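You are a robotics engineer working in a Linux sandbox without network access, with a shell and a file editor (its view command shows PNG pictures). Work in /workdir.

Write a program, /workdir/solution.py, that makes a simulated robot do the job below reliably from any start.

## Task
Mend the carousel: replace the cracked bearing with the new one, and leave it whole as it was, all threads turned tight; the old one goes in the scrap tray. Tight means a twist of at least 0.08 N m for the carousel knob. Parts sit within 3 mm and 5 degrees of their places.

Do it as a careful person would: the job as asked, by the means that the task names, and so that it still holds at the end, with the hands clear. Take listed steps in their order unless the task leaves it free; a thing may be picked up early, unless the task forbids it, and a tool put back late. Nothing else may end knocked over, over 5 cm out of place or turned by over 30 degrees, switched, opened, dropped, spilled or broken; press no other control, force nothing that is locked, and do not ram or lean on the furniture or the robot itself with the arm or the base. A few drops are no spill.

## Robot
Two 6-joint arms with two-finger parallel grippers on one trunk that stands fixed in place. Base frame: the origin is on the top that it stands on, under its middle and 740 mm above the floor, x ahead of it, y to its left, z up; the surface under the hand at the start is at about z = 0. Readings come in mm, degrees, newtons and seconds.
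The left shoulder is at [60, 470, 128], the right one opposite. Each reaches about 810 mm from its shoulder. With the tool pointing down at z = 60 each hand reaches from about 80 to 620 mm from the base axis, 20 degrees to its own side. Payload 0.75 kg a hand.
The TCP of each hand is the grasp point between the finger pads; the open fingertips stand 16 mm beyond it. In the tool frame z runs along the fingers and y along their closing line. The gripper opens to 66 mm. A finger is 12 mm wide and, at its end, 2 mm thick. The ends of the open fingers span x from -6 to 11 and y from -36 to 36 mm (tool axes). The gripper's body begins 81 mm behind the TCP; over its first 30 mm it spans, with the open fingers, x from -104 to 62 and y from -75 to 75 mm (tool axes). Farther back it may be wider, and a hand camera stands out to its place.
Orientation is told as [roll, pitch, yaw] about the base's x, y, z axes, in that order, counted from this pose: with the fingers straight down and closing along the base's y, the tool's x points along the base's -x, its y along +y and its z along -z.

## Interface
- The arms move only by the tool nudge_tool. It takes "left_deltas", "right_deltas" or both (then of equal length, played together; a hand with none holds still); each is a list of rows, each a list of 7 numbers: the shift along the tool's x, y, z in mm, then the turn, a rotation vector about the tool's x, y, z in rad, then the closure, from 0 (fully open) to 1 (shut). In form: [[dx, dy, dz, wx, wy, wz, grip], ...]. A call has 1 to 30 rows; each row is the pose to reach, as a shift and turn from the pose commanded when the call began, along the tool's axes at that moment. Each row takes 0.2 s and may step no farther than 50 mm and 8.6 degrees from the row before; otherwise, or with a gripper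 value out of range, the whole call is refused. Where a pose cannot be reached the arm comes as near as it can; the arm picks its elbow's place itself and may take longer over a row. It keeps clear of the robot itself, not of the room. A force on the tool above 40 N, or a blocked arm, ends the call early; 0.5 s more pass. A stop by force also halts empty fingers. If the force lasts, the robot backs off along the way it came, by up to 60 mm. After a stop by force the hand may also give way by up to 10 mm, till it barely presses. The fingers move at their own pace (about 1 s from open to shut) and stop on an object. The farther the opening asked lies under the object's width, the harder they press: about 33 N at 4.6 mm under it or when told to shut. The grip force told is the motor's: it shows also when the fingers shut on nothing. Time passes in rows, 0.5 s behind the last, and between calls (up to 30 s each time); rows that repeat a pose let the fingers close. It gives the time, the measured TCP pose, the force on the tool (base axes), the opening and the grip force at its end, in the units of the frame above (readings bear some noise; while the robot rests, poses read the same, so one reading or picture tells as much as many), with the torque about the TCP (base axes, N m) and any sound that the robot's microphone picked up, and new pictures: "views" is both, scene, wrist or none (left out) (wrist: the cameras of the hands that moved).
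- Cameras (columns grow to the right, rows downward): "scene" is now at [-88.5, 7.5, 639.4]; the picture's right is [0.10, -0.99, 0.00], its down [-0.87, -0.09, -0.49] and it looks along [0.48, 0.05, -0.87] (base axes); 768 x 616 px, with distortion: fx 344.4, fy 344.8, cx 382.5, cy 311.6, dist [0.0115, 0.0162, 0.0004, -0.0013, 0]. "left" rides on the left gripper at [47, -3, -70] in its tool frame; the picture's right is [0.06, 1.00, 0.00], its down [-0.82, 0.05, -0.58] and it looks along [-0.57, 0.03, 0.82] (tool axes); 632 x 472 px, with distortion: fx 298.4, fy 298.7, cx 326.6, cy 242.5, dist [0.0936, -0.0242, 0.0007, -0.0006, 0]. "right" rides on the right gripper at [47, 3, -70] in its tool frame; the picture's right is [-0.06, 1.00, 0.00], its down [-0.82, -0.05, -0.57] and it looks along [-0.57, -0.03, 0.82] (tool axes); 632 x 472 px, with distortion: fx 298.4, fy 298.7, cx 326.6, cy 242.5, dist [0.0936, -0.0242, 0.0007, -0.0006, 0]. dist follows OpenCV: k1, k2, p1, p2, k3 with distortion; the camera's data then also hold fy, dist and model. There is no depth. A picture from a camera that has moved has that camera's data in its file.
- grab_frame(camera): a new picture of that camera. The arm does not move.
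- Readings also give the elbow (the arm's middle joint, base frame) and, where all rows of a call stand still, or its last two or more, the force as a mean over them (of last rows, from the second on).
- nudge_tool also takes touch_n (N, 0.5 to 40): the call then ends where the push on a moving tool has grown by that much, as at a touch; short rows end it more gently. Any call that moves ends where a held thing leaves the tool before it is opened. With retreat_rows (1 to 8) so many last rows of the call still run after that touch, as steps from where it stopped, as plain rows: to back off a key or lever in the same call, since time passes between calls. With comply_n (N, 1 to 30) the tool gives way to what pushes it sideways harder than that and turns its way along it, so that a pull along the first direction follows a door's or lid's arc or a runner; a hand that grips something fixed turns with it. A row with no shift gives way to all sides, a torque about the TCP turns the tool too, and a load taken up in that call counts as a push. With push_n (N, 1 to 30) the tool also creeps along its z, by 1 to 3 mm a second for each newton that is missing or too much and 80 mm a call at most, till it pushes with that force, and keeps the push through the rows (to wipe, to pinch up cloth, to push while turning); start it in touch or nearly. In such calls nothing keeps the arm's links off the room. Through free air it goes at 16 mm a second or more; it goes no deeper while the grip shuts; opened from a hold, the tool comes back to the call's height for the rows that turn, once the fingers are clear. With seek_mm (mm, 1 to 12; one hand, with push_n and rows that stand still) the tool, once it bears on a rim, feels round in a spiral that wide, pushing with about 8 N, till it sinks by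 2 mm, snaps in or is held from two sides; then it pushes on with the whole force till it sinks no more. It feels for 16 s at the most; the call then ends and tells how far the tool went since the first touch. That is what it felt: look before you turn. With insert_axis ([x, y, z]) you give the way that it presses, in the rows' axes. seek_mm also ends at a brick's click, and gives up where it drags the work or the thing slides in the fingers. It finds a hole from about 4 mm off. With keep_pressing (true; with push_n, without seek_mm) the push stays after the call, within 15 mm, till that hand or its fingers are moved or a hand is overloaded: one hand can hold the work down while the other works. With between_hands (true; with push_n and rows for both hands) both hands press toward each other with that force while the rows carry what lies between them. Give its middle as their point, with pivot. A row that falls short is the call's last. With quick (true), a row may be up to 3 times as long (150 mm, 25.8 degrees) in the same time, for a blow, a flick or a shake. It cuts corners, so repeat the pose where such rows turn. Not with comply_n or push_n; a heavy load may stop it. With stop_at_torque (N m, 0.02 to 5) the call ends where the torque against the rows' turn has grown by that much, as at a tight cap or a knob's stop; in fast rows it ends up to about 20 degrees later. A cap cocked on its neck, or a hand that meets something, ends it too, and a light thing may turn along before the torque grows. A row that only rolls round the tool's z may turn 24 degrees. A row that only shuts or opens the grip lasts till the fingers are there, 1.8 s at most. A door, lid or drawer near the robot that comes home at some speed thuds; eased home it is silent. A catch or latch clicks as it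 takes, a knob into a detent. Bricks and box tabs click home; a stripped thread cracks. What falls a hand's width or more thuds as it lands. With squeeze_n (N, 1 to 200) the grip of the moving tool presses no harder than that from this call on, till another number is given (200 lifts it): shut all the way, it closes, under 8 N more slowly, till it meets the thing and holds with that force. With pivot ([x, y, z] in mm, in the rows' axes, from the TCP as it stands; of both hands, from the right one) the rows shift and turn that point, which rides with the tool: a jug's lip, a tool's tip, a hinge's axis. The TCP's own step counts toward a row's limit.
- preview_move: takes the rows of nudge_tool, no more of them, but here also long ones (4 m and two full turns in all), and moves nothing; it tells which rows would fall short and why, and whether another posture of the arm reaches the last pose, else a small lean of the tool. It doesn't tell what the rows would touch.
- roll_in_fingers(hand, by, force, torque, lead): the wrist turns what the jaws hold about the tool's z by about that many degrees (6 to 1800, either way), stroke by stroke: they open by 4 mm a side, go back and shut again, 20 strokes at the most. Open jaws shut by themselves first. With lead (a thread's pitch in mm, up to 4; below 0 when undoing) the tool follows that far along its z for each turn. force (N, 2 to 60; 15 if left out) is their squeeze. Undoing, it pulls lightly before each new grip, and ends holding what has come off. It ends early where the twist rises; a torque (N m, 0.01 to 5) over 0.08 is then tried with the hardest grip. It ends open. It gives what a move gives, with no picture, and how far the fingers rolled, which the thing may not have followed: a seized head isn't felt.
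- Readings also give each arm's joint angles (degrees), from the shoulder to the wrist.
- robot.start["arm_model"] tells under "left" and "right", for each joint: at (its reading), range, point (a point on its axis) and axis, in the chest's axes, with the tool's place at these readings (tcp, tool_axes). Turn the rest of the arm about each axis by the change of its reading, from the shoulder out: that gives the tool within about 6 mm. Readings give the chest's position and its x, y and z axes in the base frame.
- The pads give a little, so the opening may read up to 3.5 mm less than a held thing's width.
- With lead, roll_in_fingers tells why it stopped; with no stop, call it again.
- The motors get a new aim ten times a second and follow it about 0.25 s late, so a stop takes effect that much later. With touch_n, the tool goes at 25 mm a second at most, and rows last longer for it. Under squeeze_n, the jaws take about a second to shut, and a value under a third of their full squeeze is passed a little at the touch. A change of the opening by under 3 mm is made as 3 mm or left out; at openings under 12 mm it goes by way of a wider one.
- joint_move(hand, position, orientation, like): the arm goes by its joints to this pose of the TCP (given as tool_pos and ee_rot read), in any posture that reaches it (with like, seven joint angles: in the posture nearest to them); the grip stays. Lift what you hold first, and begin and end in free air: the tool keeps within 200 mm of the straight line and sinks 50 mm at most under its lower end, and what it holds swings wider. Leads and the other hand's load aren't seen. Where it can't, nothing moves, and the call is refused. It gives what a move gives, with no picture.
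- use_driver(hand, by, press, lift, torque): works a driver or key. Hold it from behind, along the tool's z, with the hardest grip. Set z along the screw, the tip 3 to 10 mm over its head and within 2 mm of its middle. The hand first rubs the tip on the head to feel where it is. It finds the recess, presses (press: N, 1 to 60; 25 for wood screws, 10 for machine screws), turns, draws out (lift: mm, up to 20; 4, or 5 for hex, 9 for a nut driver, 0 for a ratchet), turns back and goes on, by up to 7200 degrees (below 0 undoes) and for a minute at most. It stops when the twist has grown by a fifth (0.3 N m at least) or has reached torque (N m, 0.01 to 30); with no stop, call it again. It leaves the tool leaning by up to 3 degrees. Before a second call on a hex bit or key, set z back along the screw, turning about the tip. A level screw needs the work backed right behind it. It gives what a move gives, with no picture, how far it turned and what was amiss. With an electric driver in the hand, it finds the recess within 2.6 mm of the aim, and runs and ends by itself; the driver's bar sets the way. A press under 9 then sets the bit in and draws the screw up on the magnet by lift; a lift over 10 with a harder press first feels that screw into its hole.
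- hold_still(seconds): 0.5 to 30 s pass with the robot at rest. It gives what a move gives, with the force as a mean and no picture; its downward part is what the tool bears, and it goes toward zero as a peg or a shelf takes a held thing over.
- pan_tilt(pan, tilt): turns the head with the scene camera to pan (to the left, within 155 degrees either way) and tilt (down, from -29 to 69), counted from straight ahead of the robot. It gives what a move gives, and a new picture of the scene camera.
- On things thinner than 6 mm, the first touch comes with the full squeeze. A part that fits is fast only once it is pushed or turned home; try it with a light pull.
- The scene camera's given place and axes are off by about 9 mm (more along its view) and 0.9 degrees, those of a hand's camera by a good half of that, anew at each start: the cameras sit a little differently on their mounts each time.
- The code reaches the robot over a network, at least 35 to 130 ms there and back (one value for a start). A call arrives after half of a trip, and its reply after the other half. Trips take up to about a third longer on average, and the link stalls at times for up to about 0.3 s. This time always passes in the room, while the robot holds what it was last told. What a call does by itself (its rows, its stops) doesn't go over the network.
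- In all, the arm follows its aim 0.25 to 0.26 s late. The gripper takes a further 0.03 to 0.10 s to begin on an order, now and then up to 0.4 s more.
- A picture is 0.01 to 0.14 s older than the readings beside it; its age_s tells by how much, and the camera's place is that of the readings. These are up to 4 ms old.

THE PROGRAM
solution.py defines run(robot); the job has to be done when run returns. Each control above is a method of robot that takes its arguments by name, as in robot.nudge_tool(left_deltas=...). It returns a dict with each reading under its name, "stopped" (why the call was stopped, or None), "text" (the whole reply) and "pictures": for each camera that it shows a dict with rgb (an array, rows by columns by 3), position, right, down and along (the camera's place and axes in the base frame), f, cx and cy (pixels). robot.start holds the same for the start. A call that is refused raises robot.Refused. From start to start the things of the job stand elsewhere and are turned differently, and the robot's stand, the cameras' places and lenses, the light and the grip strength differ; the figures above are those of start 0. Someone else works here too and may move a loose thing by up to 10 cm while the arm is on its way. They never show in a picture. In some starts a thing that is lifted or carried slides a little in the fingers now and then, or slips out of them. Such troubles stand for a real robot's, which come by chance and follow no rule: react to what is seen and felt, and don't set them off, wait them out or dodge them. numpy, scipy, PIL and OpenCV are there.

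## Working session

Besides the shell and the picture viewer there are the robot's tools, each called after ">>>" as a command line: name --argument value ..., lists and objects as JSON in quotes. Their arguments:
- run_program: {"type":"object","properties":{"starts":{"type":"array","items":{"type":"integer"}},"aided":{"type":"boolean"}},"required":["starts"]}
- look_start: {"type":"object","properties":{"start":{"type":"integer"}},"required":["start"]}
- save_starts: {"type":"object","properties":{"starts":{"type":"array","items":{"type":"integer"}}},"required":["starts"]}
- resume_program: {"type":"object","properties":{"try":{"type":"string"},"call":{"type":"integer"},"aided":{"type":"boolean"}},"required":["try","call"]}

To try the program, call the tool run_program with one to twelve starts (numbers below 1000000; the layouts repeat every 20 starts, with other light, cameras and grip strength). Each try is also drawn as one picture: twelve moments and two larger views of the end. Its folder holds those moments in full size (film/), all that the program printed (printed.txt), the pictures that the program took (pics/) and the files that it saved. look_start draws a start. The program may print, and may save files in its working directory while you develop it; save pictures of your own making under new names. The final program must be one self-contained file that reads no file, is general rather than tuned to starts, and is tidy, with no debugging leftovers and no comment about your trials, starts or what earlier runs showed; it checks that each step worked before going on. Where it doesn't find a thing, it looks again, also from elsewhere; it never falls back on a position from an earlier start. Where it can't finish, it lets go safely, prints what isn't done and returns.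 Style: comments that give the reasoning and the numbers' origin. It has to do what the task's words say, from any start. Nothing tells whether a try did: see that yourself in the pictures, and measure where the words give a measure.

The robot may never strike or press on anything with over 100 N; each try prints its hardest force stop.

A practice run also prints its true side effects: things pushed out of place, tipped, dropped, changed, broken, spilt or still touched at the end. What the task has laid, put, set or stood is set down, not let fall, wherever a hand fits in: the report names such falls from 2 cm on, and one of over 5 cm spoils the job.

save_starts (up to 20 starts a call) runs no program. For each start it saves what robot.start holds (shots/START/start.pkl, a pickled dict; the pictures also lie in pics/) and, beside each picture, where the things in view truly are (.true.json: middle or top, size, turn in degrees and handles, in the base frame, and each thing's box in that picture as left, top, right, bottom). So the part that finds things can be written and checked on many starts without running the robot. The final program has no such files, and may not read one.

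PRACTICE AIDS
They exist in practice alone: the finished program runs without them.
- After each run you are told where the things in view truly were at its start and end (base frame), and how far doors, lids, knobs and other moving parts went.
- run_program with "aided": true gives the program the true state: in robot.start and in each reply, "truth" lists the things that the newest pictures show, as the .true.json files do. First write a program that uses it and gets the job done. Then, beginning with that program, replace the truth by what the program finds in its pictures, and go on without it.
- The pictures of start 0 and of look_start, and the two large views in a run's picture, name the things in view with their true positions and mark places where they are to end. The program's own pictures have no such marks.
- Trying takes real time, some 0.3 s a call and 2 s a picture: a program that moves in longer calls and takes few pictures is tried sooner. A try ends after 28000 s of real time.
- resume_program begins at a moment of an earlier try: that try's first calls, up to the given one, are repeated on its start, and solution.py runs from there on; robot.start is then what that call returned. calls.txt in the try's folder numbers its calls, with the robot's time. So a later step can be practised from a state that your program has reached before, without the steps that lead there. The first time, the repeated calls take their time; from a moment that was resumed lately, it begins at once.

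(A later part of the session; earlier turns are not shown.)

```bash
cd /workdir && ls . final exp t && cat final/a_geometry.py final/b_shapes.py
```

```text
.:
__pycache__
an1.py
an2.py
ba.py
ba2.py
build.sh
crop.py
dev.py
exp
final
fing1.py
fit1.py
harness.py
mont.py
old
pics
py
runs
scenes.pkl
shots
solution.py
src
start0
t
v

exp:
e1.py
e2.py
e3.py
e4.py
e5.py
e6.py
e7.py
e8.py
lib.py

final:
a_geometry.py
b_shapes.py
c_view.py
d_arm.py
e_table.py

t:
a.py
cal.py
fing.py
scenes.py
import cv2
import numpy as np
from scipy.optimize import least_squares
from scipy.spatial.transform import Rotation

# ---------------------------------------------------------------- geometry

X, Y, UP = np.eye(3)
TOOL_DOWN = np.diag([-1.0, 1.0, -1.0])  # the tool's axes at roll = pitch = yaw = 0


def norm(v):
    return float(np.linalg.norm(v))


def unit(v):
    return v / np.maximum(np.linalg.norm(v, axis=-1, keepdims=True), 1e-12)


def turn(rotvec):
    return cv2.Rodrigues(np.asarray(rotvec, float))[0]


def turn_onto(a, b):
    """The smallest turn that takes direction a to direction b."""
    w = np.cross(a, b)
    return turn(unit(w) * np.arctan2(norm(w), a @ b))


def angle_between(a, b):
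    return float(np.degrees(np.arctan2(norm(np.cross(a, b)), a @ b)))


def level(v):
    return v * [1, 1, 0]


def heading(azimuth):
    return np.array([np.cos(azimuth), np.sin(azimuth), 0.0])


def nearest_rotation(M):
    u, _, vt = np.linalg.svd(np.asarray(M, float))
    return u @ vt


class Pose:
    """A place p and axes R (as columns). A part's pose is its foot, with its axis as the third."""

    def __init__(self, p, R=np.eye(3)):
        self.p, self.R = np.array(p, float), np.array(R, float)
        self.axis = self.R[:, 2]

    def __matmul__(self, other):
        return Pose(self.out_of(other.p), self.R @ other.R)

    def __add__(self, shift):
        return Pose(self.p + shift, self.R)

    def out_of(self, points):
        return self.p + points @ self.R.T

    def into(self, points):
        return (points - self.p) @ self.R

    def inverse(self):
        return Pose(-self.p @ self.R, self.R.T)

    def raised(self, height):
        return self + height * self.axis

    def moved(self, change):
        return Pose(self.p + change[:3], turn(change[3:]) @ self.R)

    def way_to(self, other):
        """The shift and the turn that lead to the other pose."""
        return np.r_[other.p - self.p, Rotation.from_matrix(other.R @ self.R.T).as_rotvec()]

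    def way_to_axis(self, other):
        """The same for a round part, whose turn about its own axis does not matter."""
        return self.way_to(Pose(other.p, turn_onto(self.axis, other.axis) @ self.R))


def spread_of(shift, tilt, axes=np.eye(3)):
    """The covariance of a pose that is off by shift (mm) along and tilt (degrees) about these axes."""
    both = np.kron(np.eye(2), axes)
    return both @ np.diag(np.r_[np.ones(3) * shift, np.ones(3) * np.radians(tilt)] ** 2) @ both.T


# ---------------------------------------------------------------- the things of the job

class Turned:
    """A round part. Its profile is a list of (radius, height) from the foot out, up and in again.

    rims: the profile's corners that show as a line even within the outline. faint: those that never do.
    """

    def __init__(self, profile, rims=(), faint=()):
        self.profile, self.rims, self.faint = np.array(profile, float), rims, faint
        self.radius, self.height = self.profile.max(0)
        d = unit(np.diff(self.profile, axis=0))
        self.normals = np.c_[d[:, 1], -d[:, 0]]

    def contour(self, eye, spacing):
        """Points on the lines that the part shows to an eye, and the lines' directions there."""
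        out, toward = max(np.hypot(eye[0], eye[1]), 1e-6), np.arctan2(eye[1], eye[0])
        found = []

        def faces_eye(k, angles):
            r, h = self.profile[k]
            return self.normals[k] @ [out * np.cos(angles) - r, np.full(len(angles), eye[2] - h)] > 0

        for k, normal in enumerate(self.normals):
            (r0, h0), (r1, h1) = self.profile[k:k + 2]
            before = self.normals[max(k - 1, 0)]
            if k not in self.faint and before[0] * normal[1] - before[1] * normal[0] > 0:
                angles = np.linspace(0, 2 * np.pi, max(16, int(2 * np.pi * r0 / spacing)), endpoint=False)
                below, above = faces_eye(k - 1, angles), faces_eye(k, angles)
                angles = toward + angles[(below | above) if k in self.rims else (below ^ above)]
                u = np.c_[np.cos(angles), np.sin(angles), 0 * angles]
                found.append(np.c_[r0 * u + h0 * UP, np.cross(UP, u)])
            if normal[0] > 0.3:
                graze = (r0 - normal[1] / normal[0] * (eye[2] - h0)) / out
                for side in (-1, 1) if abs(graze) < 0.97 else ():
                    u = heading(toward + side * np.arccos(graze))
                    found.append(line_points(r0 * u + h0 * UP, r1 * u + h1 * UP, spacing))
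        return np.vstack(found)

    def hides(self, eye, points):
        """For each point, whether the part stands between it and the eye."""
        reach = np.linalg.norm(points - eye, axis=1)
        ray = (points - eye) / reach[:, None]
        rise = ray[:, 2] + 1e-9
        a, b, c = (ray[:, :2] ** 2).sum(1), ray[:, :2] @ eye[:2], eye[:2] @ eye[:2]
        hidden = np.zeros(len(points), bool)
        profile = self.profile - [0.05, 0]  # shrunk by a hair, so that the part does not hide its own outline
        for (r0, h0), (r1, h1) in zip(profile, profile[1:]):
            if h0 == h1:
                t = (h0 - eye[2]) / rise
                rr = a * t * t + 2 * b * t + c
                hidden |= (t > 0) & (t < reach - 1.5) & (rr >= min(r0, r1) ** 2) & (rr <= max(r0, r1) ** 2)
                continue
            slope = (r1 - r0) / (h1 - h0)
            g, m = r0 + slope * (eye[2] - h0), slope * rise
            qa, qb = a - m * m + 1e-12, b - g * m
            root = qb * qb - qa * (c - g * g)
            for side in (-1, 1):
                t = (side * np.sqrt(np.maximum(root, 0)) - qb) / qa
                h = eye[2] + t * rise
                hidden |= (root > 0) & (t > 0) & (t < reach - 1.5) & (h >= min(h0, h1)) & (h <= max(h0, h1))
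        return hidden


class Edges:
    """A thing that is known by straight edges: (from, to, the side that it shows to, or zeros for all)."""

    def __init__(self, edges):
        self.edges = np.array(edges, float)
        self.radius = np.linalg.norm(self.edges[:, :2, :2], axis=2).max()
        self.height = self.edges[:, :2, 2].max()

    def contour(self, eye, spacing):
        return np.vstack([line_points(a, b, spacing) for a, b, side in self.edges if side @ (eye - a) >= 0])

    def hides(self, eye, points):
        return np.zeros(len(points), bool)


def line_points(a, b, spacing):
    n = int(norm(b - a) / spacing + 0.5)
    return np.c_[a + np.outer((np.arange(n) + 0.5) / max(n, 1), b - a), np.tile(unit(b - a), (n, 1))]


def ring(radius, height):
    return Turned([(BORE, 0), (radius, 0), (radius, height), (BORE, height), (BORE, 0)], rims=(2, 3))


def tray_shape(length, width, height, corner):
    """The rim and the near foot of an open box, without its rounded corners."""
    edges = []
    for out, far, half in ((X, length, width), (-X, length, width), (Y, width, length), (-Y, width, length)):
        middle, along = out * far / 2, np.cross(UP, out) * (half / 2 - corner)
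        edges += [(middle - along + height * UP, middle + along + height * UP, 0 * out),
                  (middle - along, middle + along, out)]
    return Edges(edges)


def fingertips(opening):
    """The outline of both fingers' ends as the hand's camera sees it, in the tool's frame."""
    corners = np.array([(12.3, 6.2, 0.6), (9.15, 0, 15.6), (-1.35, 0, 15.6), (-4.35, 0, -1.4)]) + Y * opening / 2
    return Edges([(a * [1, side, 1], b * [1, side, 1], 0 * UP) for a, b in zip(corners, corners[1:]) for side in (-1, 1)])


# All sizes in mm, as measured in close pictures of the parts.
BORE = 4.6
BASE = Turned([(0, 0), (74.8, 0), (74.4, 24.3), (73.7, 24.9), (13, 24.9), (13, 32), (4, 32), (4, 147.4), (2.9, 148.4),
               (2.9, 156.8), (1.8, 158), (0, 158)], rims=(5,), faint=(1, 7, 9))
BEARING = ring(17.9, 16)
DISH = Turned([(BORE, 0), (18, 0), (63, 2.95), (66.05, 12), (62.5, 12), (58, 5), (12.6, 4), (12.6, 30), (BORE, 30), (BORE, 0)],
              rims=(2, 3, 4, 7, 8))
SPACER = ring(8.9, 34)
DISC = Turned([(BORE, 0), (56.5, 0.5), (56.5, 3.6), (13, 3.6), (13, 24), (BORE, 24), (BORE, 0)], rims=(1, 2, 4, 5))
COLLAR = ring(13.9, 12)
KNOB = Turned([(3, 0), (7.95, 0), (7.95, 10.2), (13.4, 11.85), (13.4, 21.9), (9.25, 26), (0, 26)])
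TRAY = tray_shape(120, 90, 30, corner=9)


class Thing:
    """colour: as tints() gives it. pose: where it was last seen, unless it is on the spindle."""

    def __init__(self, name, shape, colour):
        self.name, self.shape, self.colour, self.pose = name, shape, np.array(colour), None


class Part(Thing):
    """seat: the height of its foot on the carousel. It is gripped grip mm above its foot, where it is width mm
    wide, with the fingers tilted so far that the spindle's top passes in front of the gripper's body."""

    def __init__(self, name, shape, colour, seat, grip, width, tilt):
        super().__init__(name, shape, colour)
        self.seat, self.grip, self.width, self.tilt = seat, grip, width, tilt
        R = TOOL_DOWN @ turn(np.radians(tilt) * Y)
        # Near the fingertips' middle; but a part that is to be rolled lies on the tool's own axis.
        self.held = Pose(np.array([3.9 if tilt else 0, 0, 10]) - grip * R[:, 2], R)
```

```bash
cd /workdir && cat final/c_view.py final/e_table.py
```

```text
# ---------------------------------------------------------------- seeing

class View:
    """A picture and the pose of its camera (axes: right, down, along)."""

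    def __init__(self, picture):
        self.rgb = np.ascontiguousarray(picture["rgb"][:, :, :3])
        axes = nearest_rotation([picture["right"], picture["down"], picture["along"]])
        self.camera = Pose(picture["position"], axes.T)
        self.focal = np.array([picture["f"], picture.get("fy", picture["f"])], float)
        self.centre = np.array([picture["cx"], picture["cy"]], float)
        self.dist = np.array(picture.get("dist", np.zeros(5)), float)
        # The lens blurs light, not grey values: only in linear light does an edge keep its place.
        self.light = cv2.GaussianBlur((self.rgb.astype(np.float32) / 255) ** 2.2, (0, 0), 0.7)
        self.free = np.zeros(self.rgb.shape[:2], np.uint8)  # 1 where the robot is not in the way
        self.free[4:-4, 4:-4] = 1
        self.maps = []

    def project(self, points):
        c = self.camera.into(points)
        x, y = np.moveaxis(np.clip(c[..., :2] / np.maximum(c[..., 2:], 1), -30, 30), -1, 0)
        k1, k2, p1, p2, k3 = self.dist
        r2 = np.minimum(x * x + y * y, 2.5)  # the lens's formula holds only as far as the corners
        gain = 1 + r2 * (k1 + r2 * (k2 + r2 * k3))
        return self.centre + self.focal * np.stack([x * gain + 2 * p1 * x * y + p2 * (r2 + 2 * x * x),
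                                                    y * gain + 2 * p2 * x * y + p1 * (r2 + 2 * y * y)], -1)

    def at_height(self, pixels, z):
        matrix = np.array([[self.focal[0], 0, self.centre[0]], [0, self.focal[1], self.centre[1]], [0, 0, 1]])
        xy = cv2.undistortPoints(np.asarray(pixels, float).reshape(-1, 1, 2), matrix, self.dist).reshape(-1, 2)
        rays = np.c_[xy, np.ones(len(xy))] @ self.camera.R.T
        return self.camera.p + rays * ((z - self.camera.p[2]) / np.minimum(rays[:, 2:], -1e-3))

    def sample(self, image, pixels, how=cv2.INTER_LINEAR):
        return cv2.remap(image, np.ascontiguousarray(pixels, np.float32), None, how, borderMode=cv2.BORDER_REPLICATE)

    def shows(self, points):
        return self.sample(self.free, self.project(points)[:, None], cv2.INTER_NEAREST)[:, 0] > 0

    def block(self, corners, margin):
        """Marks the convex body with these corners as in the way."""
        part = np.linspace(0, 1, 9)[:, None, None, None]
        points = (corners[:, None] * part + corners[None] * (1 - part)).reshape(-1, 3)
        points = points[self.camera.into(points)[:, 2] > 8]
        if len(points):
            hull = cv2.convexHull(np.round(self.project(points)).astype(np.int32))
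            cv2.fillConvexPoly(self.free, hull, 0)
            cv2.polylines(self.free, [hull], True, 0, 2 * margin)

    def edges(self, pixels, normals, reach):
        """The likeliest edge within reach of each pixel along its normal: its offset and its contrast."""
        steps = np.arange(-reach - 1.5, reach + 1.6, 0.5)
        along = np.c_[normals[:, 1], -normals[:, 0]][:, None]
        line = pixels[:, None] + steps[:, None] * normals[:, None]
        light = sum(self.sample(self.light, line + s * along) for s in (-1, 0, 1)) / 3
        slope = np.linalg.norm(light[:, 2:] - light[:, :-2], axis=2)
        left, mid, right = slope[:, :-2], slope[:, 1:-1], slope[:, 2:]
        # Grain grows with the root of the light, so that is what a slope is measured against.
        contrast = 100 * mid / np.sqrt(light[:, 2:-2].mean(2) + 0.01) * ((mid > left) & (mid >= right))
        offset = steps[2:-2] + 0.25 * (left - right) / np.minimum(left - 2 * mid + right, -1e-9)
        best = (np.minimum(contrast, 15) * np.exp(-(steps[2:-2] / reach) ** 2)).argmax(1)
        rows = np.arange(len(best))
        return np.clip(offset[rows, best], -reach, reach), contrast[rows, best]

    def match(self, pixels, normals, reach):
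        """For every shift within reach, the share of an outline that then lies on edges running its way."""
        pad = 250
        if not self.maps:
            grey = cv2.GaussianBlur(np.sqrt(self.light + 0.01), (0, 0), 0.7)
            gx, gy = cv2.Sobel(grey, -1, 1, 0), cv2.Sobel(grey, -1, 0, 1)
            slopes = [np.linalg.norm(gx * np.cos(a) + gy * np.sin(a), axis=2) for a in np.arange(8) * np.pi / 8]
            for k in range(8):
                # Strong edges count no more than clear ones; what is hidden counts a little.
                m = cv2.GaussianBlur(np.clip((slopes[k] - slopes[k - 4]) / 0.15, 0, 1).astype(np.float32), (0, 0), 0.8)
                self.maps.append(np.pad(np.where(self.free > 0, m, 0.25), pad, constant_values=0.25))
        ways = np.round(np.arctan2(normals[:, 1], normals[:, 0]) * 8 / np.pi).astype(int) % 8
        corners, size = np.round(pixels).astype(int) + pad - reach, 2 * reach + 1
        return sum(self.maps[k][y:y + size, x:x + size] for (x, y), k in zip(corners, ways)) / len(ways)


class Fit:
    """Lays the outline of shapes that share one axis on the edges in a picture.

    stack: (shape, height of its foot). pose: a guess. spread: the covariance of that guess.
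    others: (shape, pose) of what may stand in front. The results are pose, quality (the share of the
    outline that lies on edges) and weight (the inverse covariance that the picture alone gives).
    """

    def __init__(self, view, stack, pose, spread, others=()):
        self.view, self.stack, self.pose, self.others = view, stack, pose, list(others)
        self.prior, self.moved = np.linalg.inv(spread), np.zeros(6)
        self.weight, self.quality = np.zeros((6, 6)), 0.0
        self.search(spread)
        for reach in (5, 4, 3, 2, 2):
            self.refine(reach)

    def outline(self):
        """The visible points of the outline, about three pixels apart, their pixels and normals."""
        view, eye = self.view, self.view.camera.p
        bodies = [(shape, self.pose.raised(h)) for shape, h in self.stack]
        rows = []
        for shape, pose in bodies:
            contour = shape.contour(pose.into(eye), 3 * norm(pose.raised(shape.height / 2).p - eye) / view.focal[0])
            rows.append(np.c_[pose.out_of(contour[:, :3]), contour[:, 3:] @ pose.R.T])
        rows = np.vstack(rows)
        rows = rows[view.shows(rows[:, :3])]
        for shape, pose in bodies + self.others:
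            rows = rows[~shape.hides(pose.into(eye), pose.into(rows[:, :3]))]
        pixels = view.project(rows[:, :3])
        along = unit(view.project(rows[:, :3] + 0.1 * rows[:, 3:]) - pixels)
        return rows[:, :3], pixels, np.c_[-along[:, 1], along[:, 0]]

    def slopes(self, points):
        """How the points' pixels change with a shift and with a turn about the foot."""
        pixels = self.view.project(points)
        shift = np.stack([self.view.project(points + 0.01 * e) - pixels for e in np.eye(3)], -1) / 0.01
        return np.concatenate([shift, np.cross((points - self.pose.p)[:, None], shift)], -1)

    def move(self, change):
        self.pose = self.pose.moved(change)
        self.moved += change

    def search(self, spread):
        """Tries all likely shifts and sizes of the outline in the picture, and moves to the best."""
        points, pixels, normals = self.outline()
        if len(points) < 15:
            return
        slopes = self.slopes(points)
        scatter = slopes.mean(0) @ spread @ slopes.mean(0).T + 4 * np.eye(2)
        reach = int(min(3 * np.sqrt(scatter.diagonal().max()), 120))
        shifts = np.stack(np.meshgrid(*[np.arange(-reach, reach + 1)] * 2), -1)
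        unlikely = np.einsum("ijk,kl,ijl->ij", shifts, np.linalg.inv(scatter), shifts)
        sight, arms = points.mean(0) - self.view.camera.p, pixels - pixels.mean(0)
        size = min(np.sqrt(sight @ spread[:3, :3] @ sight) / (sight @ sight), 0.12)
        best = (-np.inf, 0 * arms)
        for s in np.linspace(-2, 2, 2 * min(int(size * np.linalg.norm(arms, axis=1).mean()), 6) + 3):
            score = self.view.match(pixels + arms * s * size, normals, reach) - 0.01 * (unlikely + s * s)
            if score.max() > best[0]:
                best = (score.max(), arms * s * size + shifts.reshape(-1, 2)[score.argmax()])
        J = slopes.reshape(-1, 6)
        self.move(np.linalg.solve(J.T @ J / len(points) + self.prior, J.T @ best[1].ravel() / len(points)))

    def refine(self, reach):
        points, pixels, normals = self.outline()
        self.quality = 0.0
        if len(points) < 15:
            return
        offset, contrast = self.view.edges(pixels, normals, reach)
        J = np.einsum("ni,nij->nj", normals, self.slopes(points))
        change = np.zeros(6)
        for _ in range(5):
            # Neighbouring points err alike, so each counts as if it were off by a whole pixel.
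            trust = np.clip((contrast - 1) / 5, 0, 1) / (1 + ((offset - J @ change) / (0.3 * reach)) ** 2) ** 2
            self.weight = J.T @ (J * trust[:, None])
            change = np.linalg.solve(self.weight + self.prior, J.T @ (trust * offset) - self.prior @ self.moved)
        self.move(change)
        self.quality = float(np.mean((abs(offset - J @ change) < 0.8) & (contrast > 2.5)))


def best_fit(view, stack, guess, spread, others=()):
    """A fit tries shifts and sizes, but only small leans: if it ends poorly, it starts again from leaning guesses."""
    best = Fit(view, stack, guess, spread, others)
    middle = Pose(guess.raised(stack[-1][1] / 2 + stack[-1][0].height / 2).p)
    variances, axes = np.linalg.eigh(spread[3:, 3:])
    for lean in (sign * 1.3 * np.sqrt(v) * axis for v, axis in zip(variances, axes.T) for sign in (-1, 1)):
        if best.quality < 0.7 and norm(np.cross(lean, guess.axis)) > np.radians(1.5):
            leaning = middle.moved(np.r_[0, 0, 0, lean]) @ middle.inverse() @ guess
            best = max(best, Fit(view, stack, leaning, spread, others), key=lambda fit: fit.quality)
    return best


# ---------------------------------------------------------------- the table as a whole

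CELL = 5.0
GRID = np.stack(np.meshgrid(np.arange(-100, 660, CELL), np.arange(-700, 700, CELL), [0.0], indexing="ij"), -1)[:, :, 0]


class Survey:
    """The table in a picture of the scene camera.

    tints: redness, blueness and brightness, as logarithms against the table's own colour, which cancels the light.
    """

    def __init__(self, view):
        self.view, self.pixels = view, view.project(GRID)
        light = np.log(view.light + 0.004)
        before_robot = (abs(GRID[..., 0] - 230) < 170) & (abs(GRID[..., 1]) < 330)
        red, green, blue = np.moveaxis(light - np.median(view.sample(light, self.pixels)[before_robot], 0), -1, 0)
        self.tints = np.dstack([red - green, blue - green, green])

    def clearance(self):
        """For each cell of the grid, how far the bare table reaches round it."""
        smooth = cv2.GaussianBlur(self.tints, (0, 0), 1.5)
        # Sun and shade tint the table a little, and softly; things do so strongly, or have sharp edges.
        change = cv2.morphologyEx(smooth, cv2.MORPH_GRADIENT, np.ones((5, 5)))
        bare = (abs(smooth) < [0.25, 0.35, 1.6]).all(2) & (change < [0.12, 0.14, 0.4]).all(2) & (self.view.free > 0)
        bare = cv2.morphologyEx(self.view.sample(bare.astype(np.uint8), self.pixels, cv2.INTER_NEAREST),
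                                cv2.MORPH_OPEN, np.ones((7, 7)))
        return CELL * cv2.distanceTransform(np.pad(bare, 1), cv2.DIST_L2, 5)[1:-1, 1:-1]

    def patches(self, thing, height):
        """Places where a patch of this thing's colour and size shows at this height, the likeliest first."""
        likeness = np.exp(-0.5 * (((self.tints - thing.colour) / [0.16, 0.18, 0.55]) ** 2).sum(2)).astype(np.float32)
        above = self.view.sample(cv2.GaussianBlur(likeness, (0, 0), 1), self.view.project(GRID + height * UP))
        size = 0.6 * thing.shape.radius / CELL
        score = cv2.GaussianBlur(above, (0, 0), size) - cv2.GaussianBlur(above, (0, 0), 2.5 * size)
        peaks = np.argwhere((score == cv2.dilate(score, np.ones((9, 9)))) & (score > 0.05))
        return [GRID[i, j] for i, j in sorted(peaks, key=lambda p: -score[p[0], p[1]])[:6]]

    def find(self, thing, stack=None, height=None):
        """The best fit of an upright thing among the patches of its colour, or None."""
        stack = stack or [(thing.shape, 0)]
        yaws = np.arange(0, np.pi, np.pi / 12) if thing.shape is TRAY else [0]
        spread = spread_of([thing.shape.radius / 5 + 2] * 2 + [6], [1, 1, 8])
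        for place in self.patches(thing, height or thing.shape.height * 0.7):
            fit = max((Fit(self.view, stack, Pose(place, turn(yaw * UP)), spread) for yaw in yaws), key=lambda f: f.quality)
            if fit.quality > 0.5:
                return fit
        return None
```

```bash
cd /workdir && cat final/d_arm.py
```

```text
# ---------------------------------------------------------------- an arm

class Trouble(Exception):
    """A step did not work."""


TCP = Pose([0, 0, 0])
JOINTS = [0, 1, 3, 4, 5, 6]  # the readings list seven joints; the third is not fitted to these arms
FULL_OPENING = 66.0
FINGERTIP = np.array([3.9, 0, 15.6])
# The corners of a body that encloses one finger, from its inner face.
FINGER = np.array([(9.2, 0, 15.6), (-1.4, 0, 15.6), (23, 27, -48), (23, 27, -65), (-16, 0, -65), (-16, 27, -65)])


class Arm:
    """Moves an arm in true coordinates.

    The true joints differ from the read ones by offsets, which are learnt from the hand's camera. The read
    joints trail the command by their sag and, in the way that they last moved, by their friction (play);
    both are learnt from the readings and added to the command.
    """

    def __init__(self, robot, hand):
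        self.robot, self.hand = robot, hand
        model = robot.start["arm_model"][hand]
        chest = Pose(robot.start["chest position"], nearest_rotation(robot.start["chest axes"]).T)
        self.at, self.range = np.radians(model["at"])[JOINTS], np.radians(model["range"])[JOINTS]
        self.pivots = chest.out_of(np.array(model["point"])[JOINTS])
        self.axes = unit(np.array(model["axis"])[JOINTS]) @ chest.R.T
        self.home = chest @ Pose(model["tcp"], nearest_rotation(model["tool_axes"]).T)
        self.shoulder, self.roll_sense = self.pivots[1], np.sign(self.axes[5] @ self.home.axis)
        self.offsets = np.zeros(6)
        self.lag = np.radians([[0, -0.8, -0.65, 0, -0.2, 0], [0.3, 0.5, 0.45, 0.2, 0.15, 0.3]]).T  # sag, play
        self.lag_spread = np.array([np.diag(np.radians([sag, 0.1]) ** 2) for sag in (0.05, 0.3, 0.3, 0.05, 0.3, 0.05)])
        self.way, self.closure, self.command, self.aim = np.zeros(6), 0.0, None, None
        self.take(robot.start)
        self.told_mount = self.forward(self.read).inverse() @ View(robot.start["pictures"][hand]).camera
        self.mount = self.first_mount = self.told_mount

    # Kinematics.

    def chain(self, joints):
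        """The tool's pose at these joints, and each joint's axis and pivot."""
        frame, axes, pivots = TCP, [], []
        for axis, pivot, angle in zip(self.axes, self.pivots, joints - self.at):
            axes.append(frame.R @ axis)
            pivots.append(frame.out_of(pivot))
            R = turn(axis * angle)
            frame = frame @ Pose(pivot - R @ pivot, R)
        return frame @ self.home, np.array(axes), np.array(pivots)

    def forward(self, joints):
        return self.chain(joints)[0]

    def inverse(self, target, near, held=TCP, spin=False):
        """The joints that bring a frame held in the tool to the target; with spin, turned any way about its axis.

        The two rolling joints of the wrist stay as near as they can to where they are asked, which settles
        the spin and keeps them calm where they line up.
        """
        joints, stay = near.copy(), np.diag([0, 0, 0, 4, 0, 4])
        for _ in range(40):
            tool, axes, pivots = self.chain(joints)
            pose = tool @ held
            miss = pose.way_to_axis(target) if spin else pose.way_to(target)
            turning = axes - spin * np.outer(axes @ pose.axis, pose.axis)
            J = np.vstack([np.cross(axes, pose.p - pivots).T, 200 * turning.T, stay])  # a radian counts as 200 mm
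            step = np.linalg.solve(J.T @ J + np.eye(6), J.T @ np.r_[miss[:3], 200 * miss[3:], stay @ (near - joints)])
            joints += step / max(1, abs(step).max() / 0.3)
            if abs(step).max() < 1e-5:
                break
        return joints

    def bearing_of(self, point):
        return np.arctan2(*(point - self.shoulder)[1::-1])

    def facing(self, point, tilt, roll=0.0):
        """A tool pose in the arm's own plane: fingers down, then raised outward by tilt, the camera underneath."""
        return Pose(point, turn(self.bearing_of(point) * UP) @ turn(-np.radians(tilt) * Y) @ TOOL_DOWN
                    @ turn(np.radians(roll) * UP))

    def solve(self, target, held=TCP, spin=False, roll=0.0):
        """True joints for a pose, the elbow up; None if it is out of reach."""
        swing = self.at[0] + self.axes[0, 2] * (self.bearing_of(target.p) - self.bearing_of(self.pivots[4]))
        near = np.r_[swing, np.radians([0, 70, 0, 70, roll * self.roll_sense])]
        joints = self.inverse(target, near, held, spin)
        miss = (self.forward(joints) @ held).way_to_axis(target)
        inside = abs(joints - self.offsets - self.range.mean(1)) < np.diff(self.range).ravel() / 2 - np.radians(3)
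        return joints if norm(miss[:3]) < 0.3 and norm(miss[3:]) < 0.005 and inside.all() else None

    # Readings.

    @property
    def joints(self):
        return self.read + self.offsets

    @property
    def tool(self):
        return self.forward(self.joints)

    def take(self, reply):
        """Keeps a reply's readings. The tool's pose is told more finely than the joints, so it refines them."""
        told = Pose(reply[self.hand + "_tool_pos"],
                    Rotation.from_euler("xyz", reply[self.hand + "_ee_rot"], degrees=True).as_matrix() @ TOOL_DOWN)
        self.read = self.inverse(told, np.radians(reply[self.hand + "_joint angles"])[JOINTS])
        self.opening = reply[self.hand + "_gripper_width"]
        self.force = np.array(reply[self.hand + "_ft_force"])
        return reply

    # Motion.

    def anchor(self, joints):
        """Goes to these joints by an absolute command, so that the command is known from then on."""
        command = self.forward(joints - self.offsets + self.lag[:, 0])
        like = np.zeros(7)
        like[JOINTS] = np.degrees(joints - self.offsets)
        angles = Rotation.from_matrix(command.R @ TOOL_DOWN).as_euler("xyz", degrees=True)
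        self.take(self.robot.joint_move(hand=self.hand, position=command.p.tolist(), orientation=angles.tolist(),
                                        like=like.tolist()))
        self.command, self.aim = command, joints.copy()

    def send(self, rows, **options):
        rows = [[*map(float, row), self.closure] for row in rows]
        return self.take(self.robot.nudge_tool(**{self.hand + "_deltas": rows}, **options))

    def play(self, aims):
        """Commands these read joints, one after the other."""
        for first in range(0, len(aims), 30):
            poses = [self.forward(aim) for aim in aims[first:first + 30]]
            stopped = self.send([TCP.way_to(self.command.inverse() @ pose) for pose in poses])["stopped"]
            self.command = poses[-1]
            if stopped:
                self.command = self.forward(self.read + self.lag[:, 0])
                raise Trouble(f"the {self.hand} arm was stopped: {stopped}")

    def go(self, end, step=35.0, free=True):
        """Moves to these true joints: straight in height and reach, on an arc about the shoulder."""
        if end is None:
            raise Trouble(f"a pose is out of the {self.hand} arm's reach")
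        start, rest = self.joints if free else self.aim, np.array([0, 1, 1, 1, 1, 1])
        whole = self.forward(start).way_to(self.forward(end))
        turning = np.degrees(max(norm(whole[3:]), abs(end - start)[[0, 3, 5]].max()))
        count = int(np.ceil(1.6 * max(norm(whole[:3]) / step, turning / 6, 0.1)))
        a, b = self.forward(start * rest).p, self.forward(end * rest).p
        path = [start]
        for t in np.sin(np.arange(1, count + 1) / count * np.pi / 2) ** 2:  # easing in and out
            joints = start + t * (end - start)
            path.append(joints - joints * rest + self.inverse(Pose(a + t * (b - a), self.forward(joints * rest).R), joints * rest))
        self.follow(path, free)

    def follow(self, path, free):
        """Commands a path of true joints with sag and play added; in free air, learns from where it ends."""
        aims, mark = [], path[0]
        for joints in path[1:]:
            moving = abs(joints - mark) > np.radians(0.05)
            self.way = np.where(moving, np.sign(joints - mark), self.way)
            mark = np.where(moving, joints, mark)
            aims.append(joints - self.offsets + self.lag[:, 0] + self.lag[:, 1] * self.way)
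        self.aim = path[-1].copy()
        self.play(aims + aims[-1:])
        travel = np.ptp(path, axis=0)
        self.lag_spread[[1, 2, 4], 0, 0] += (0.015 * travel[1:3].sum()) ** 2  # the sag changes with the posture
        self.lag_spread[:, 0, 0] += np.radians(0.02) ** 2
        telling = free & (travel > np.radians(0.7))
        telling[[3, 5]] &= abs(self.read[4]) > np.radians(25)  # lined up, the rolling joints stand in for each other
        for j in np.flatnonzero(telling):
            h, spread = np.array([1, self.way[j]]), self.lag_spread[j]
            gain = spread @ h / (h @ spread @ h + np.radians(0.12) ** 2)  # a joint lands within 0.12 degrees
            self.lag[j] += gain * np.clip(aims[-1][j] - self.read[j] - h @ self.lag[j], -0.015, 0.015)
            spread -= np.outer(gain, h @ spread)

    def settle(self, end, held=TCP, within=0.6):
        """Goes to these joints precisely. The joints stick in small steps, so each further try takes a run-up."""
        self.go(end)
        for attempt in range(6):
            miss = (self.tool @ held).way_to_axis(self.forward(end) @ held)
            if norm(miss[:3] * [1, 1, 0.4]) < within * (1 + 0.15 * attempt) and norm(miss[3:]) < np.radians(0.8):
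                break
            back = self.inverse(self.forward(end) + 9 * UP, end) - end
            back[0] = np.radians(0.9) * (-self.way[0] or 1)
            self.follow([self.joints] + [end + back * t for t in (1, 1, 0.65, 0.35, 0.15, 0.05, 0)], True)

    def lower(self, target, held, distance, step):
        """Lowers a held thing from the target's height by this distance, step by step, until something holds it up.

        The force reading is too rough for that; but a hand that is held up stays behind its command, and 3.5 mm
        (some 5 N) is more than sticking joints explain. Returns whether it was held up.
        """
        for depth in np.linspace(0, distance, int(np.ceil(distance / step)) + 1)[1:]:
            aim = target.raised(-depth)
            self.go(self.inverse(aim, self.aim, held, spin=True), step=8, free=False)
            if aim.into((self.tool @ held).p)[2] > 3.5:
                return True
        return False

    def relax(self):
        """Commands the place where the hand is, so that it no longer presses."""
        self.aim = self.joints
        self.play([self.read + self.lag[:, 0]])

    def roll(self, degrees, pace=22, **options):
        """Turns the last joint alone. Returns whether the call was stopped before its end."""
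        count = int(np.ceil(abs(degrees) / pace))
        for rows in np.array_split(np.arange(count), (count + 29) // 30):
            angles = np.radians(degrees) / count * np.arange(1, len(rows) + 1)
            before = self.tool
            stopped = self.send([[0, 0, 0, 0, 0, angle] for angle in angles], **options)["stopped"]
            angle = angles[-1]
            if stopped:
                angle += TCP.way_to((before @ Pose([0, 0, 0], turn(angle * UP))).inverse() @ self.tool)[5]
            self.command = self.command @ Pose([0, 0, 0], turn(angle * UP))
            self.aim[5] += angle * self.roll_sense
            if stopped:
                return True
        return False

    def open_to(self, opening, **options):
        self.closure = float(np.clip(1 - opening / FULL_OPENING, 0, 1))
        self.send([np.zeros(6)], **options)

    # The hand's camera.

    def look(self):
        view = View(self.send([np.zeros(6)], views="wrist")["pictures"][self.hand])
        view.camera = self.tool @ self.mount
        for side in (-1, 1):
            view.block(self.tool.out_of((FINGER + Y * self.opening / 2) * [1, side, 1]), 3)
        return view

    def find_fingertips(self):
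        """The camera sits some mm off its told place: the fingertips in its picture tell where."""
        view = View(self.robot.grab_frame(camera=self.hand)["pictures"][self.hand])
        view.camera = self.told_mount
        fit = Fit(view, [(fingertips(FULL_OPENING), 0)], TCP, spread_of(5, 0.5))
        self.first_mount = self.mount = fit.pose.inverse() @ self.told_mount
        return fit.quality > 0.85

    # What Calibration needs: how far the joints and the camera's shift and turn are likely to be off.
    likely_errors = np.r_[np.radians([0.6, 0.5, 0.6, 2.5, 2, 3]), 0.3, 0.3, 0.3, np.radians([0.5, 0.5, 0.5])]

    def mount_with(self, errors):
        return Pose(FINGERTIP).moved(errors[6:]) @ Pose(-FINGERTIP) @ self.first_mount

    def camera_with(self, errors, read):
        return self.forward(read + errors[:6]) @ self.mount_with(errors)

    def adopt(self, errors):
        self.offsets, self.mount = errors[:6], self.mount_with(errors)


class Head:
    """The scene camera."""

    likely_errors = np.r_[6, 6, 8, np.radians([0.6, 0.6, 0.6])]

    def __init__(self, robot):
        self.robot, self.errors, self.read = robot, np.zeros(6), None

    def look(self, pan=0, tilt=62):
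        view = View(self.robot.pan_tilt(pan=pan, tilt=tilt)["pictures"]["scene"])
        self.read = view.camera
        view.camera = self.camera_with(self.errors, self.read)
        return view

    def camera_with(self, errors, read):
        return read @ TCP.moved(errors)

    def adopt(self, errors):
        self.errors = errors


class Calibration:
    """The carousel stands upright on the table and shows much outline: sightings of it, while it is still
    untouched, tell the errors of both arms and of the head, and bring all three into one frame."""

    def __init__(self, eyes, guess):
        self.eyes, self.guess, self.sightings = eyes, level(guess.p), []

    def add(self, eye, view, fit):
        """Returns the carousel's pose as all sightings so far give it."""
        both = np.kron(np.eye(2), view.camera.R)
        spread = np.linalg.inv(fit.weight + np.linalg.inv(spread_of(50, 20))) + spread_of(0.4, 0.15)
        root = np.linalg.cholesky(np.linalg.inv(both.T @ spread @ both)).T
        self.sightings.append((self.eyes.index(eye), eye.read, view.camera.inverse() @ fit.pose, root))
        scales = [e.likely_errors for e in self.eyes] + [np.array([50, 50])]

        def unpack(x):
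            *errors, shift = np.split(x * np.concatenate(scales), np.cumsum([len(s) for s in scales[:-1]]))
            return errors, Pose(self.guess + np.r_[shift, 0])

        def misses(x):
            errors, carousel = unpack(x)
            return np.concatenate([x] + [
                root @ seen.way_to_axis(self.eyes[i].camera_with(errors[i], read).inverse() @ carousel)
                for i, read, seen, root in self.sightings])

        self.result = least_squares(misses, np.zeros(sum(map(len, scales))))
        errors, carousel = unpack(self.result.x)
        for e, found in zip(self.eyes, errors):
            e.adopt(found)
        return carousel
```

```bash
cd /workdir && cat build.sh py harness.py dev.py; cat t/scenes.py
```

```text
#!/bin/bash
# build.sh [extra files...] : final modules (+ harness and extras for development)
cd /workdir; if [ $# -gt 0 ]; then cat final/*.py harness.py "$@" > solution.py; else cat final/*.py > solution.py; fi; python -c "import ast;ast.parse(open('solution.py').read())"
#!/bin/bash
cd /workdir && PYTHONPATH=$PYTHONPATH:/workdir exec python "$@"


# ======== dev harness ========
import sys as _sys, pickle as _pickle, traceback as _tb, os as _os
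_sys.path.insert(0,'/workdir')
import dev as _dev
class Rec:
    def __init__(s,robot):
        s.r=robot; s.log=[('start',{},robot.start)]; s.last=robot.start; s.Refused=robot.Refused; s.start=robot.start; s.T={}; s.note(robot.start); s.n=0
    def note(s,o):
        for t in o.get('truth',[]) or []: s.T[t['name']]=t
    def __getattr__(s,n):
        f=getattr(s.r,n)
        def g(**k):
            o=f(**k); s.log.append((n,k,o)); s.note(o); s.n+=1
            if 'left_tool_pos' in o: s.last=o
            if o.get('stopped'): print('   [stop]',s.n,o['stopped'])
            for ln in o.get('text','').split('\n'):
                if 'sound' in ln.lower() or 'heard' in ln.lower(): print('   [snd]',s.n,ln)
            return o
        return g
    def true(s,nm):
        return [(t['centre'],t['yaw'],t['tilt']) for k,t in s.T.items() if nm in k and 'centre' in t]
    def save(s,name='log.pkl'):
        out=[]
        for n,k,o in s.log:
            o=dict(o)
            if 'pictures' in o:
                o['pictures']={c:dict(p,rgb=cv2.imencode('.png',p['rgb'][:,:,::-1])[1]) for c,p in o['pictures'].items()}
            out.append((n,k,o))
        _pickle.dump(out,open(name,'wb'))
import glob,pickle,json,sys,time,numpy as np,cv2
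np.set_printoptions(precision=2,suppress=True,linewidth=220)
def src(upto='z'):
    return ''.join(open(f).read() for f in sorted(glob.glob('/workdir/final/*.py')) if f.split('/')[-1][0]<=upto)
def load(f):
    L=pickle.load(open(f,'rb'))
    for n,k,o in L:
        for p in o.get('pictures',{}).values():
            if p['rgb'].ndim<3: p['rgb']=cv2.imdecode(p['rgb'],1)[:,:,::-1].copy()
    return L
def overlay(v,fits,sc=2,mask=True,crop=None,flip=False):
    im=v.rgb[:,:,::-1].copy()
    if mask: im[(v.free==0),0]=np.minimum(im[(v.free==0),0].astype(int)+30,255)
    im=cv2.resize(im,None,fx=sc,fy=sc,interpolation=cv2.INTER_CUBIC); U=[]
    for f in fits:
        P,uv,n=f.outline()
        if len(P)==0: continue
        off,c=v.edges(uv,n,2); U.append(uv)
        for q,o,cc in zip(uv,off,c):
            cv2.circle(im,(int(round(((q[0]+.5)*sc-.5)*16)),int(round(((q[1]+.5)*sc-.5)*16))),10,(0,255,0) if abs(o)<0.8 and cc>2.5 else (0,0,255),-1,cv2.LINE_AA,4)
    if crop and U:
        U=np.vstack(U); c=(U.min(0)+U.max(0))/2*sc; x=int(np.clip(c[0]-crop[0]/2,0,max(im.shape[1]-crop[0],0))); y=int(np.clip(c[1]-crop[1]/2,0,max(im.shape[0]-crop[1],0))); im=im[y:y+crop[1],x:x+crop[0]]
    return np.ascontiguousarray(im[::-1,::-1] if flip else im)
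def label(im,s): cv2.putText(im,s,(3,14),0,0.5,(0,255,255),1); return im
def grid(ims,cols,path='/workdir/v/a.png'):
    H=max(i.shape[0] for i in ims);W=max(i.shape[1] for i in ims)
    ims=[cv2.copyMakeBorder(np.ascontiguousarray(i),0,H-i.shape[0],0,W-i.shape[1],0) for i in ims]
    while len(ims)%cols: ims.append(ims[0]*0)
    cv2.imwrite(path,np.vstack([np.hstack(ims[i:i+cols]) for i in range(0,len(ims),cols)]))
def shot(i):
    s=pickle.load(open(f'/workdir/shots/{i}/start.pkl','rb')); T={}
    for f in glob.glob(f'/workdir/shots/{i}/pics/*.true.json'):
        for t in json.load(open(f))['things']: T[t['name']]=t
    return s,T
def ba(fits,P,mk,free,its,minq=0.45,prior=1.0):
    """fits: [(Fit,key)]; mk(P,key)->stack. Adjusts shape parameters."""
    from scipy.spatial import cKDTree
    for it in range(its):
        H=np.eye(len(free))*prior; b=np.zeros(len(free))
        for f,key in fits:
            f.stack=mk(P,key); f.refine(2); f.refine(2)
            if f.quality<minq: continue
            X,uv,n=f.outline(); off,c=f.view.edges(uv,n,2); w=np.clip((c-1)/5,0,1)/(1+(off/0.7)**2)**2
            J=np.einsum('ni,nij->nj',n,f.slopes(X)); Jp=np.zeros((len(uv),len(free))); st=f.stack
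            for j,k in enumerate(free):
                f.stack=mk(dict(P,**{k:P[k]+0.02}),key)
                if all(np.array_equal(getattr(a[0],'profile',getattr(a[0],'edges',0)),getattr(b_[0],'profile',getattr(b_[0],'edges',0))) for a,b_ in zip(st,f.stack)): continue
                _,u2,_=f.outline(); d,i=cKDTree(u2).query(uv); Jp[:,j]=np.where(d<0.2,((u2[i]-uv)*n).sum(1)/0.02,0)
            f.stack=st
            A=J.T@(J*w[:,None])+f.prior; B=J.T@(Jp*w[:,None]); H+=Jp.T@(Jp*w[:,None])-B.T@np.linalg.solve(A,B); b+=Jp.T@(w*off)
        d=np.linalg.solve(H,b)
        for k,x in zip(free,d): P[k]+=1.2*np.clip(x,-.7,.7)
    print({k:round(float(P[k]),2) for k in free}); print(np.round([f.quality for f,_ in fits],2))
def replay(run):
    """yields (name,kwargs,reply,truth dict) of a logged run"""
    T={}
    for n,k,o in load(f'/workdir/runs/{run}/log.pkl'):
        for t in o.get('truth',[]) or []: T[t['name']]=t
        yield n,k,o,dict(T)
from dev import *
import os
S=[]
for run in sorted(os.listdir('runs')):
    if not os.path.exists(f'runs/{run}/log.pkl') or int(run[:3])<8 or int(run[:3])==9: continue
    L=pickle.load(open(f'runs/{run}/log.pkl','rb')); T={}
    for n,k,o in L:
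        for t in o.get('truth',[]) or []: T.setdefault(t['name'],t)
    for n,k,o in L:
        if n=='pan_tilt':
            p=o['pictures']['scene']; p['rgb']=cv2.imdecode(p['rgb'],1)[:,:,::-1].copy(); S.append((run,p,dict(T))); break
pickle.dump(S,open('scenes.pkl','wb')); print(len(S))
```

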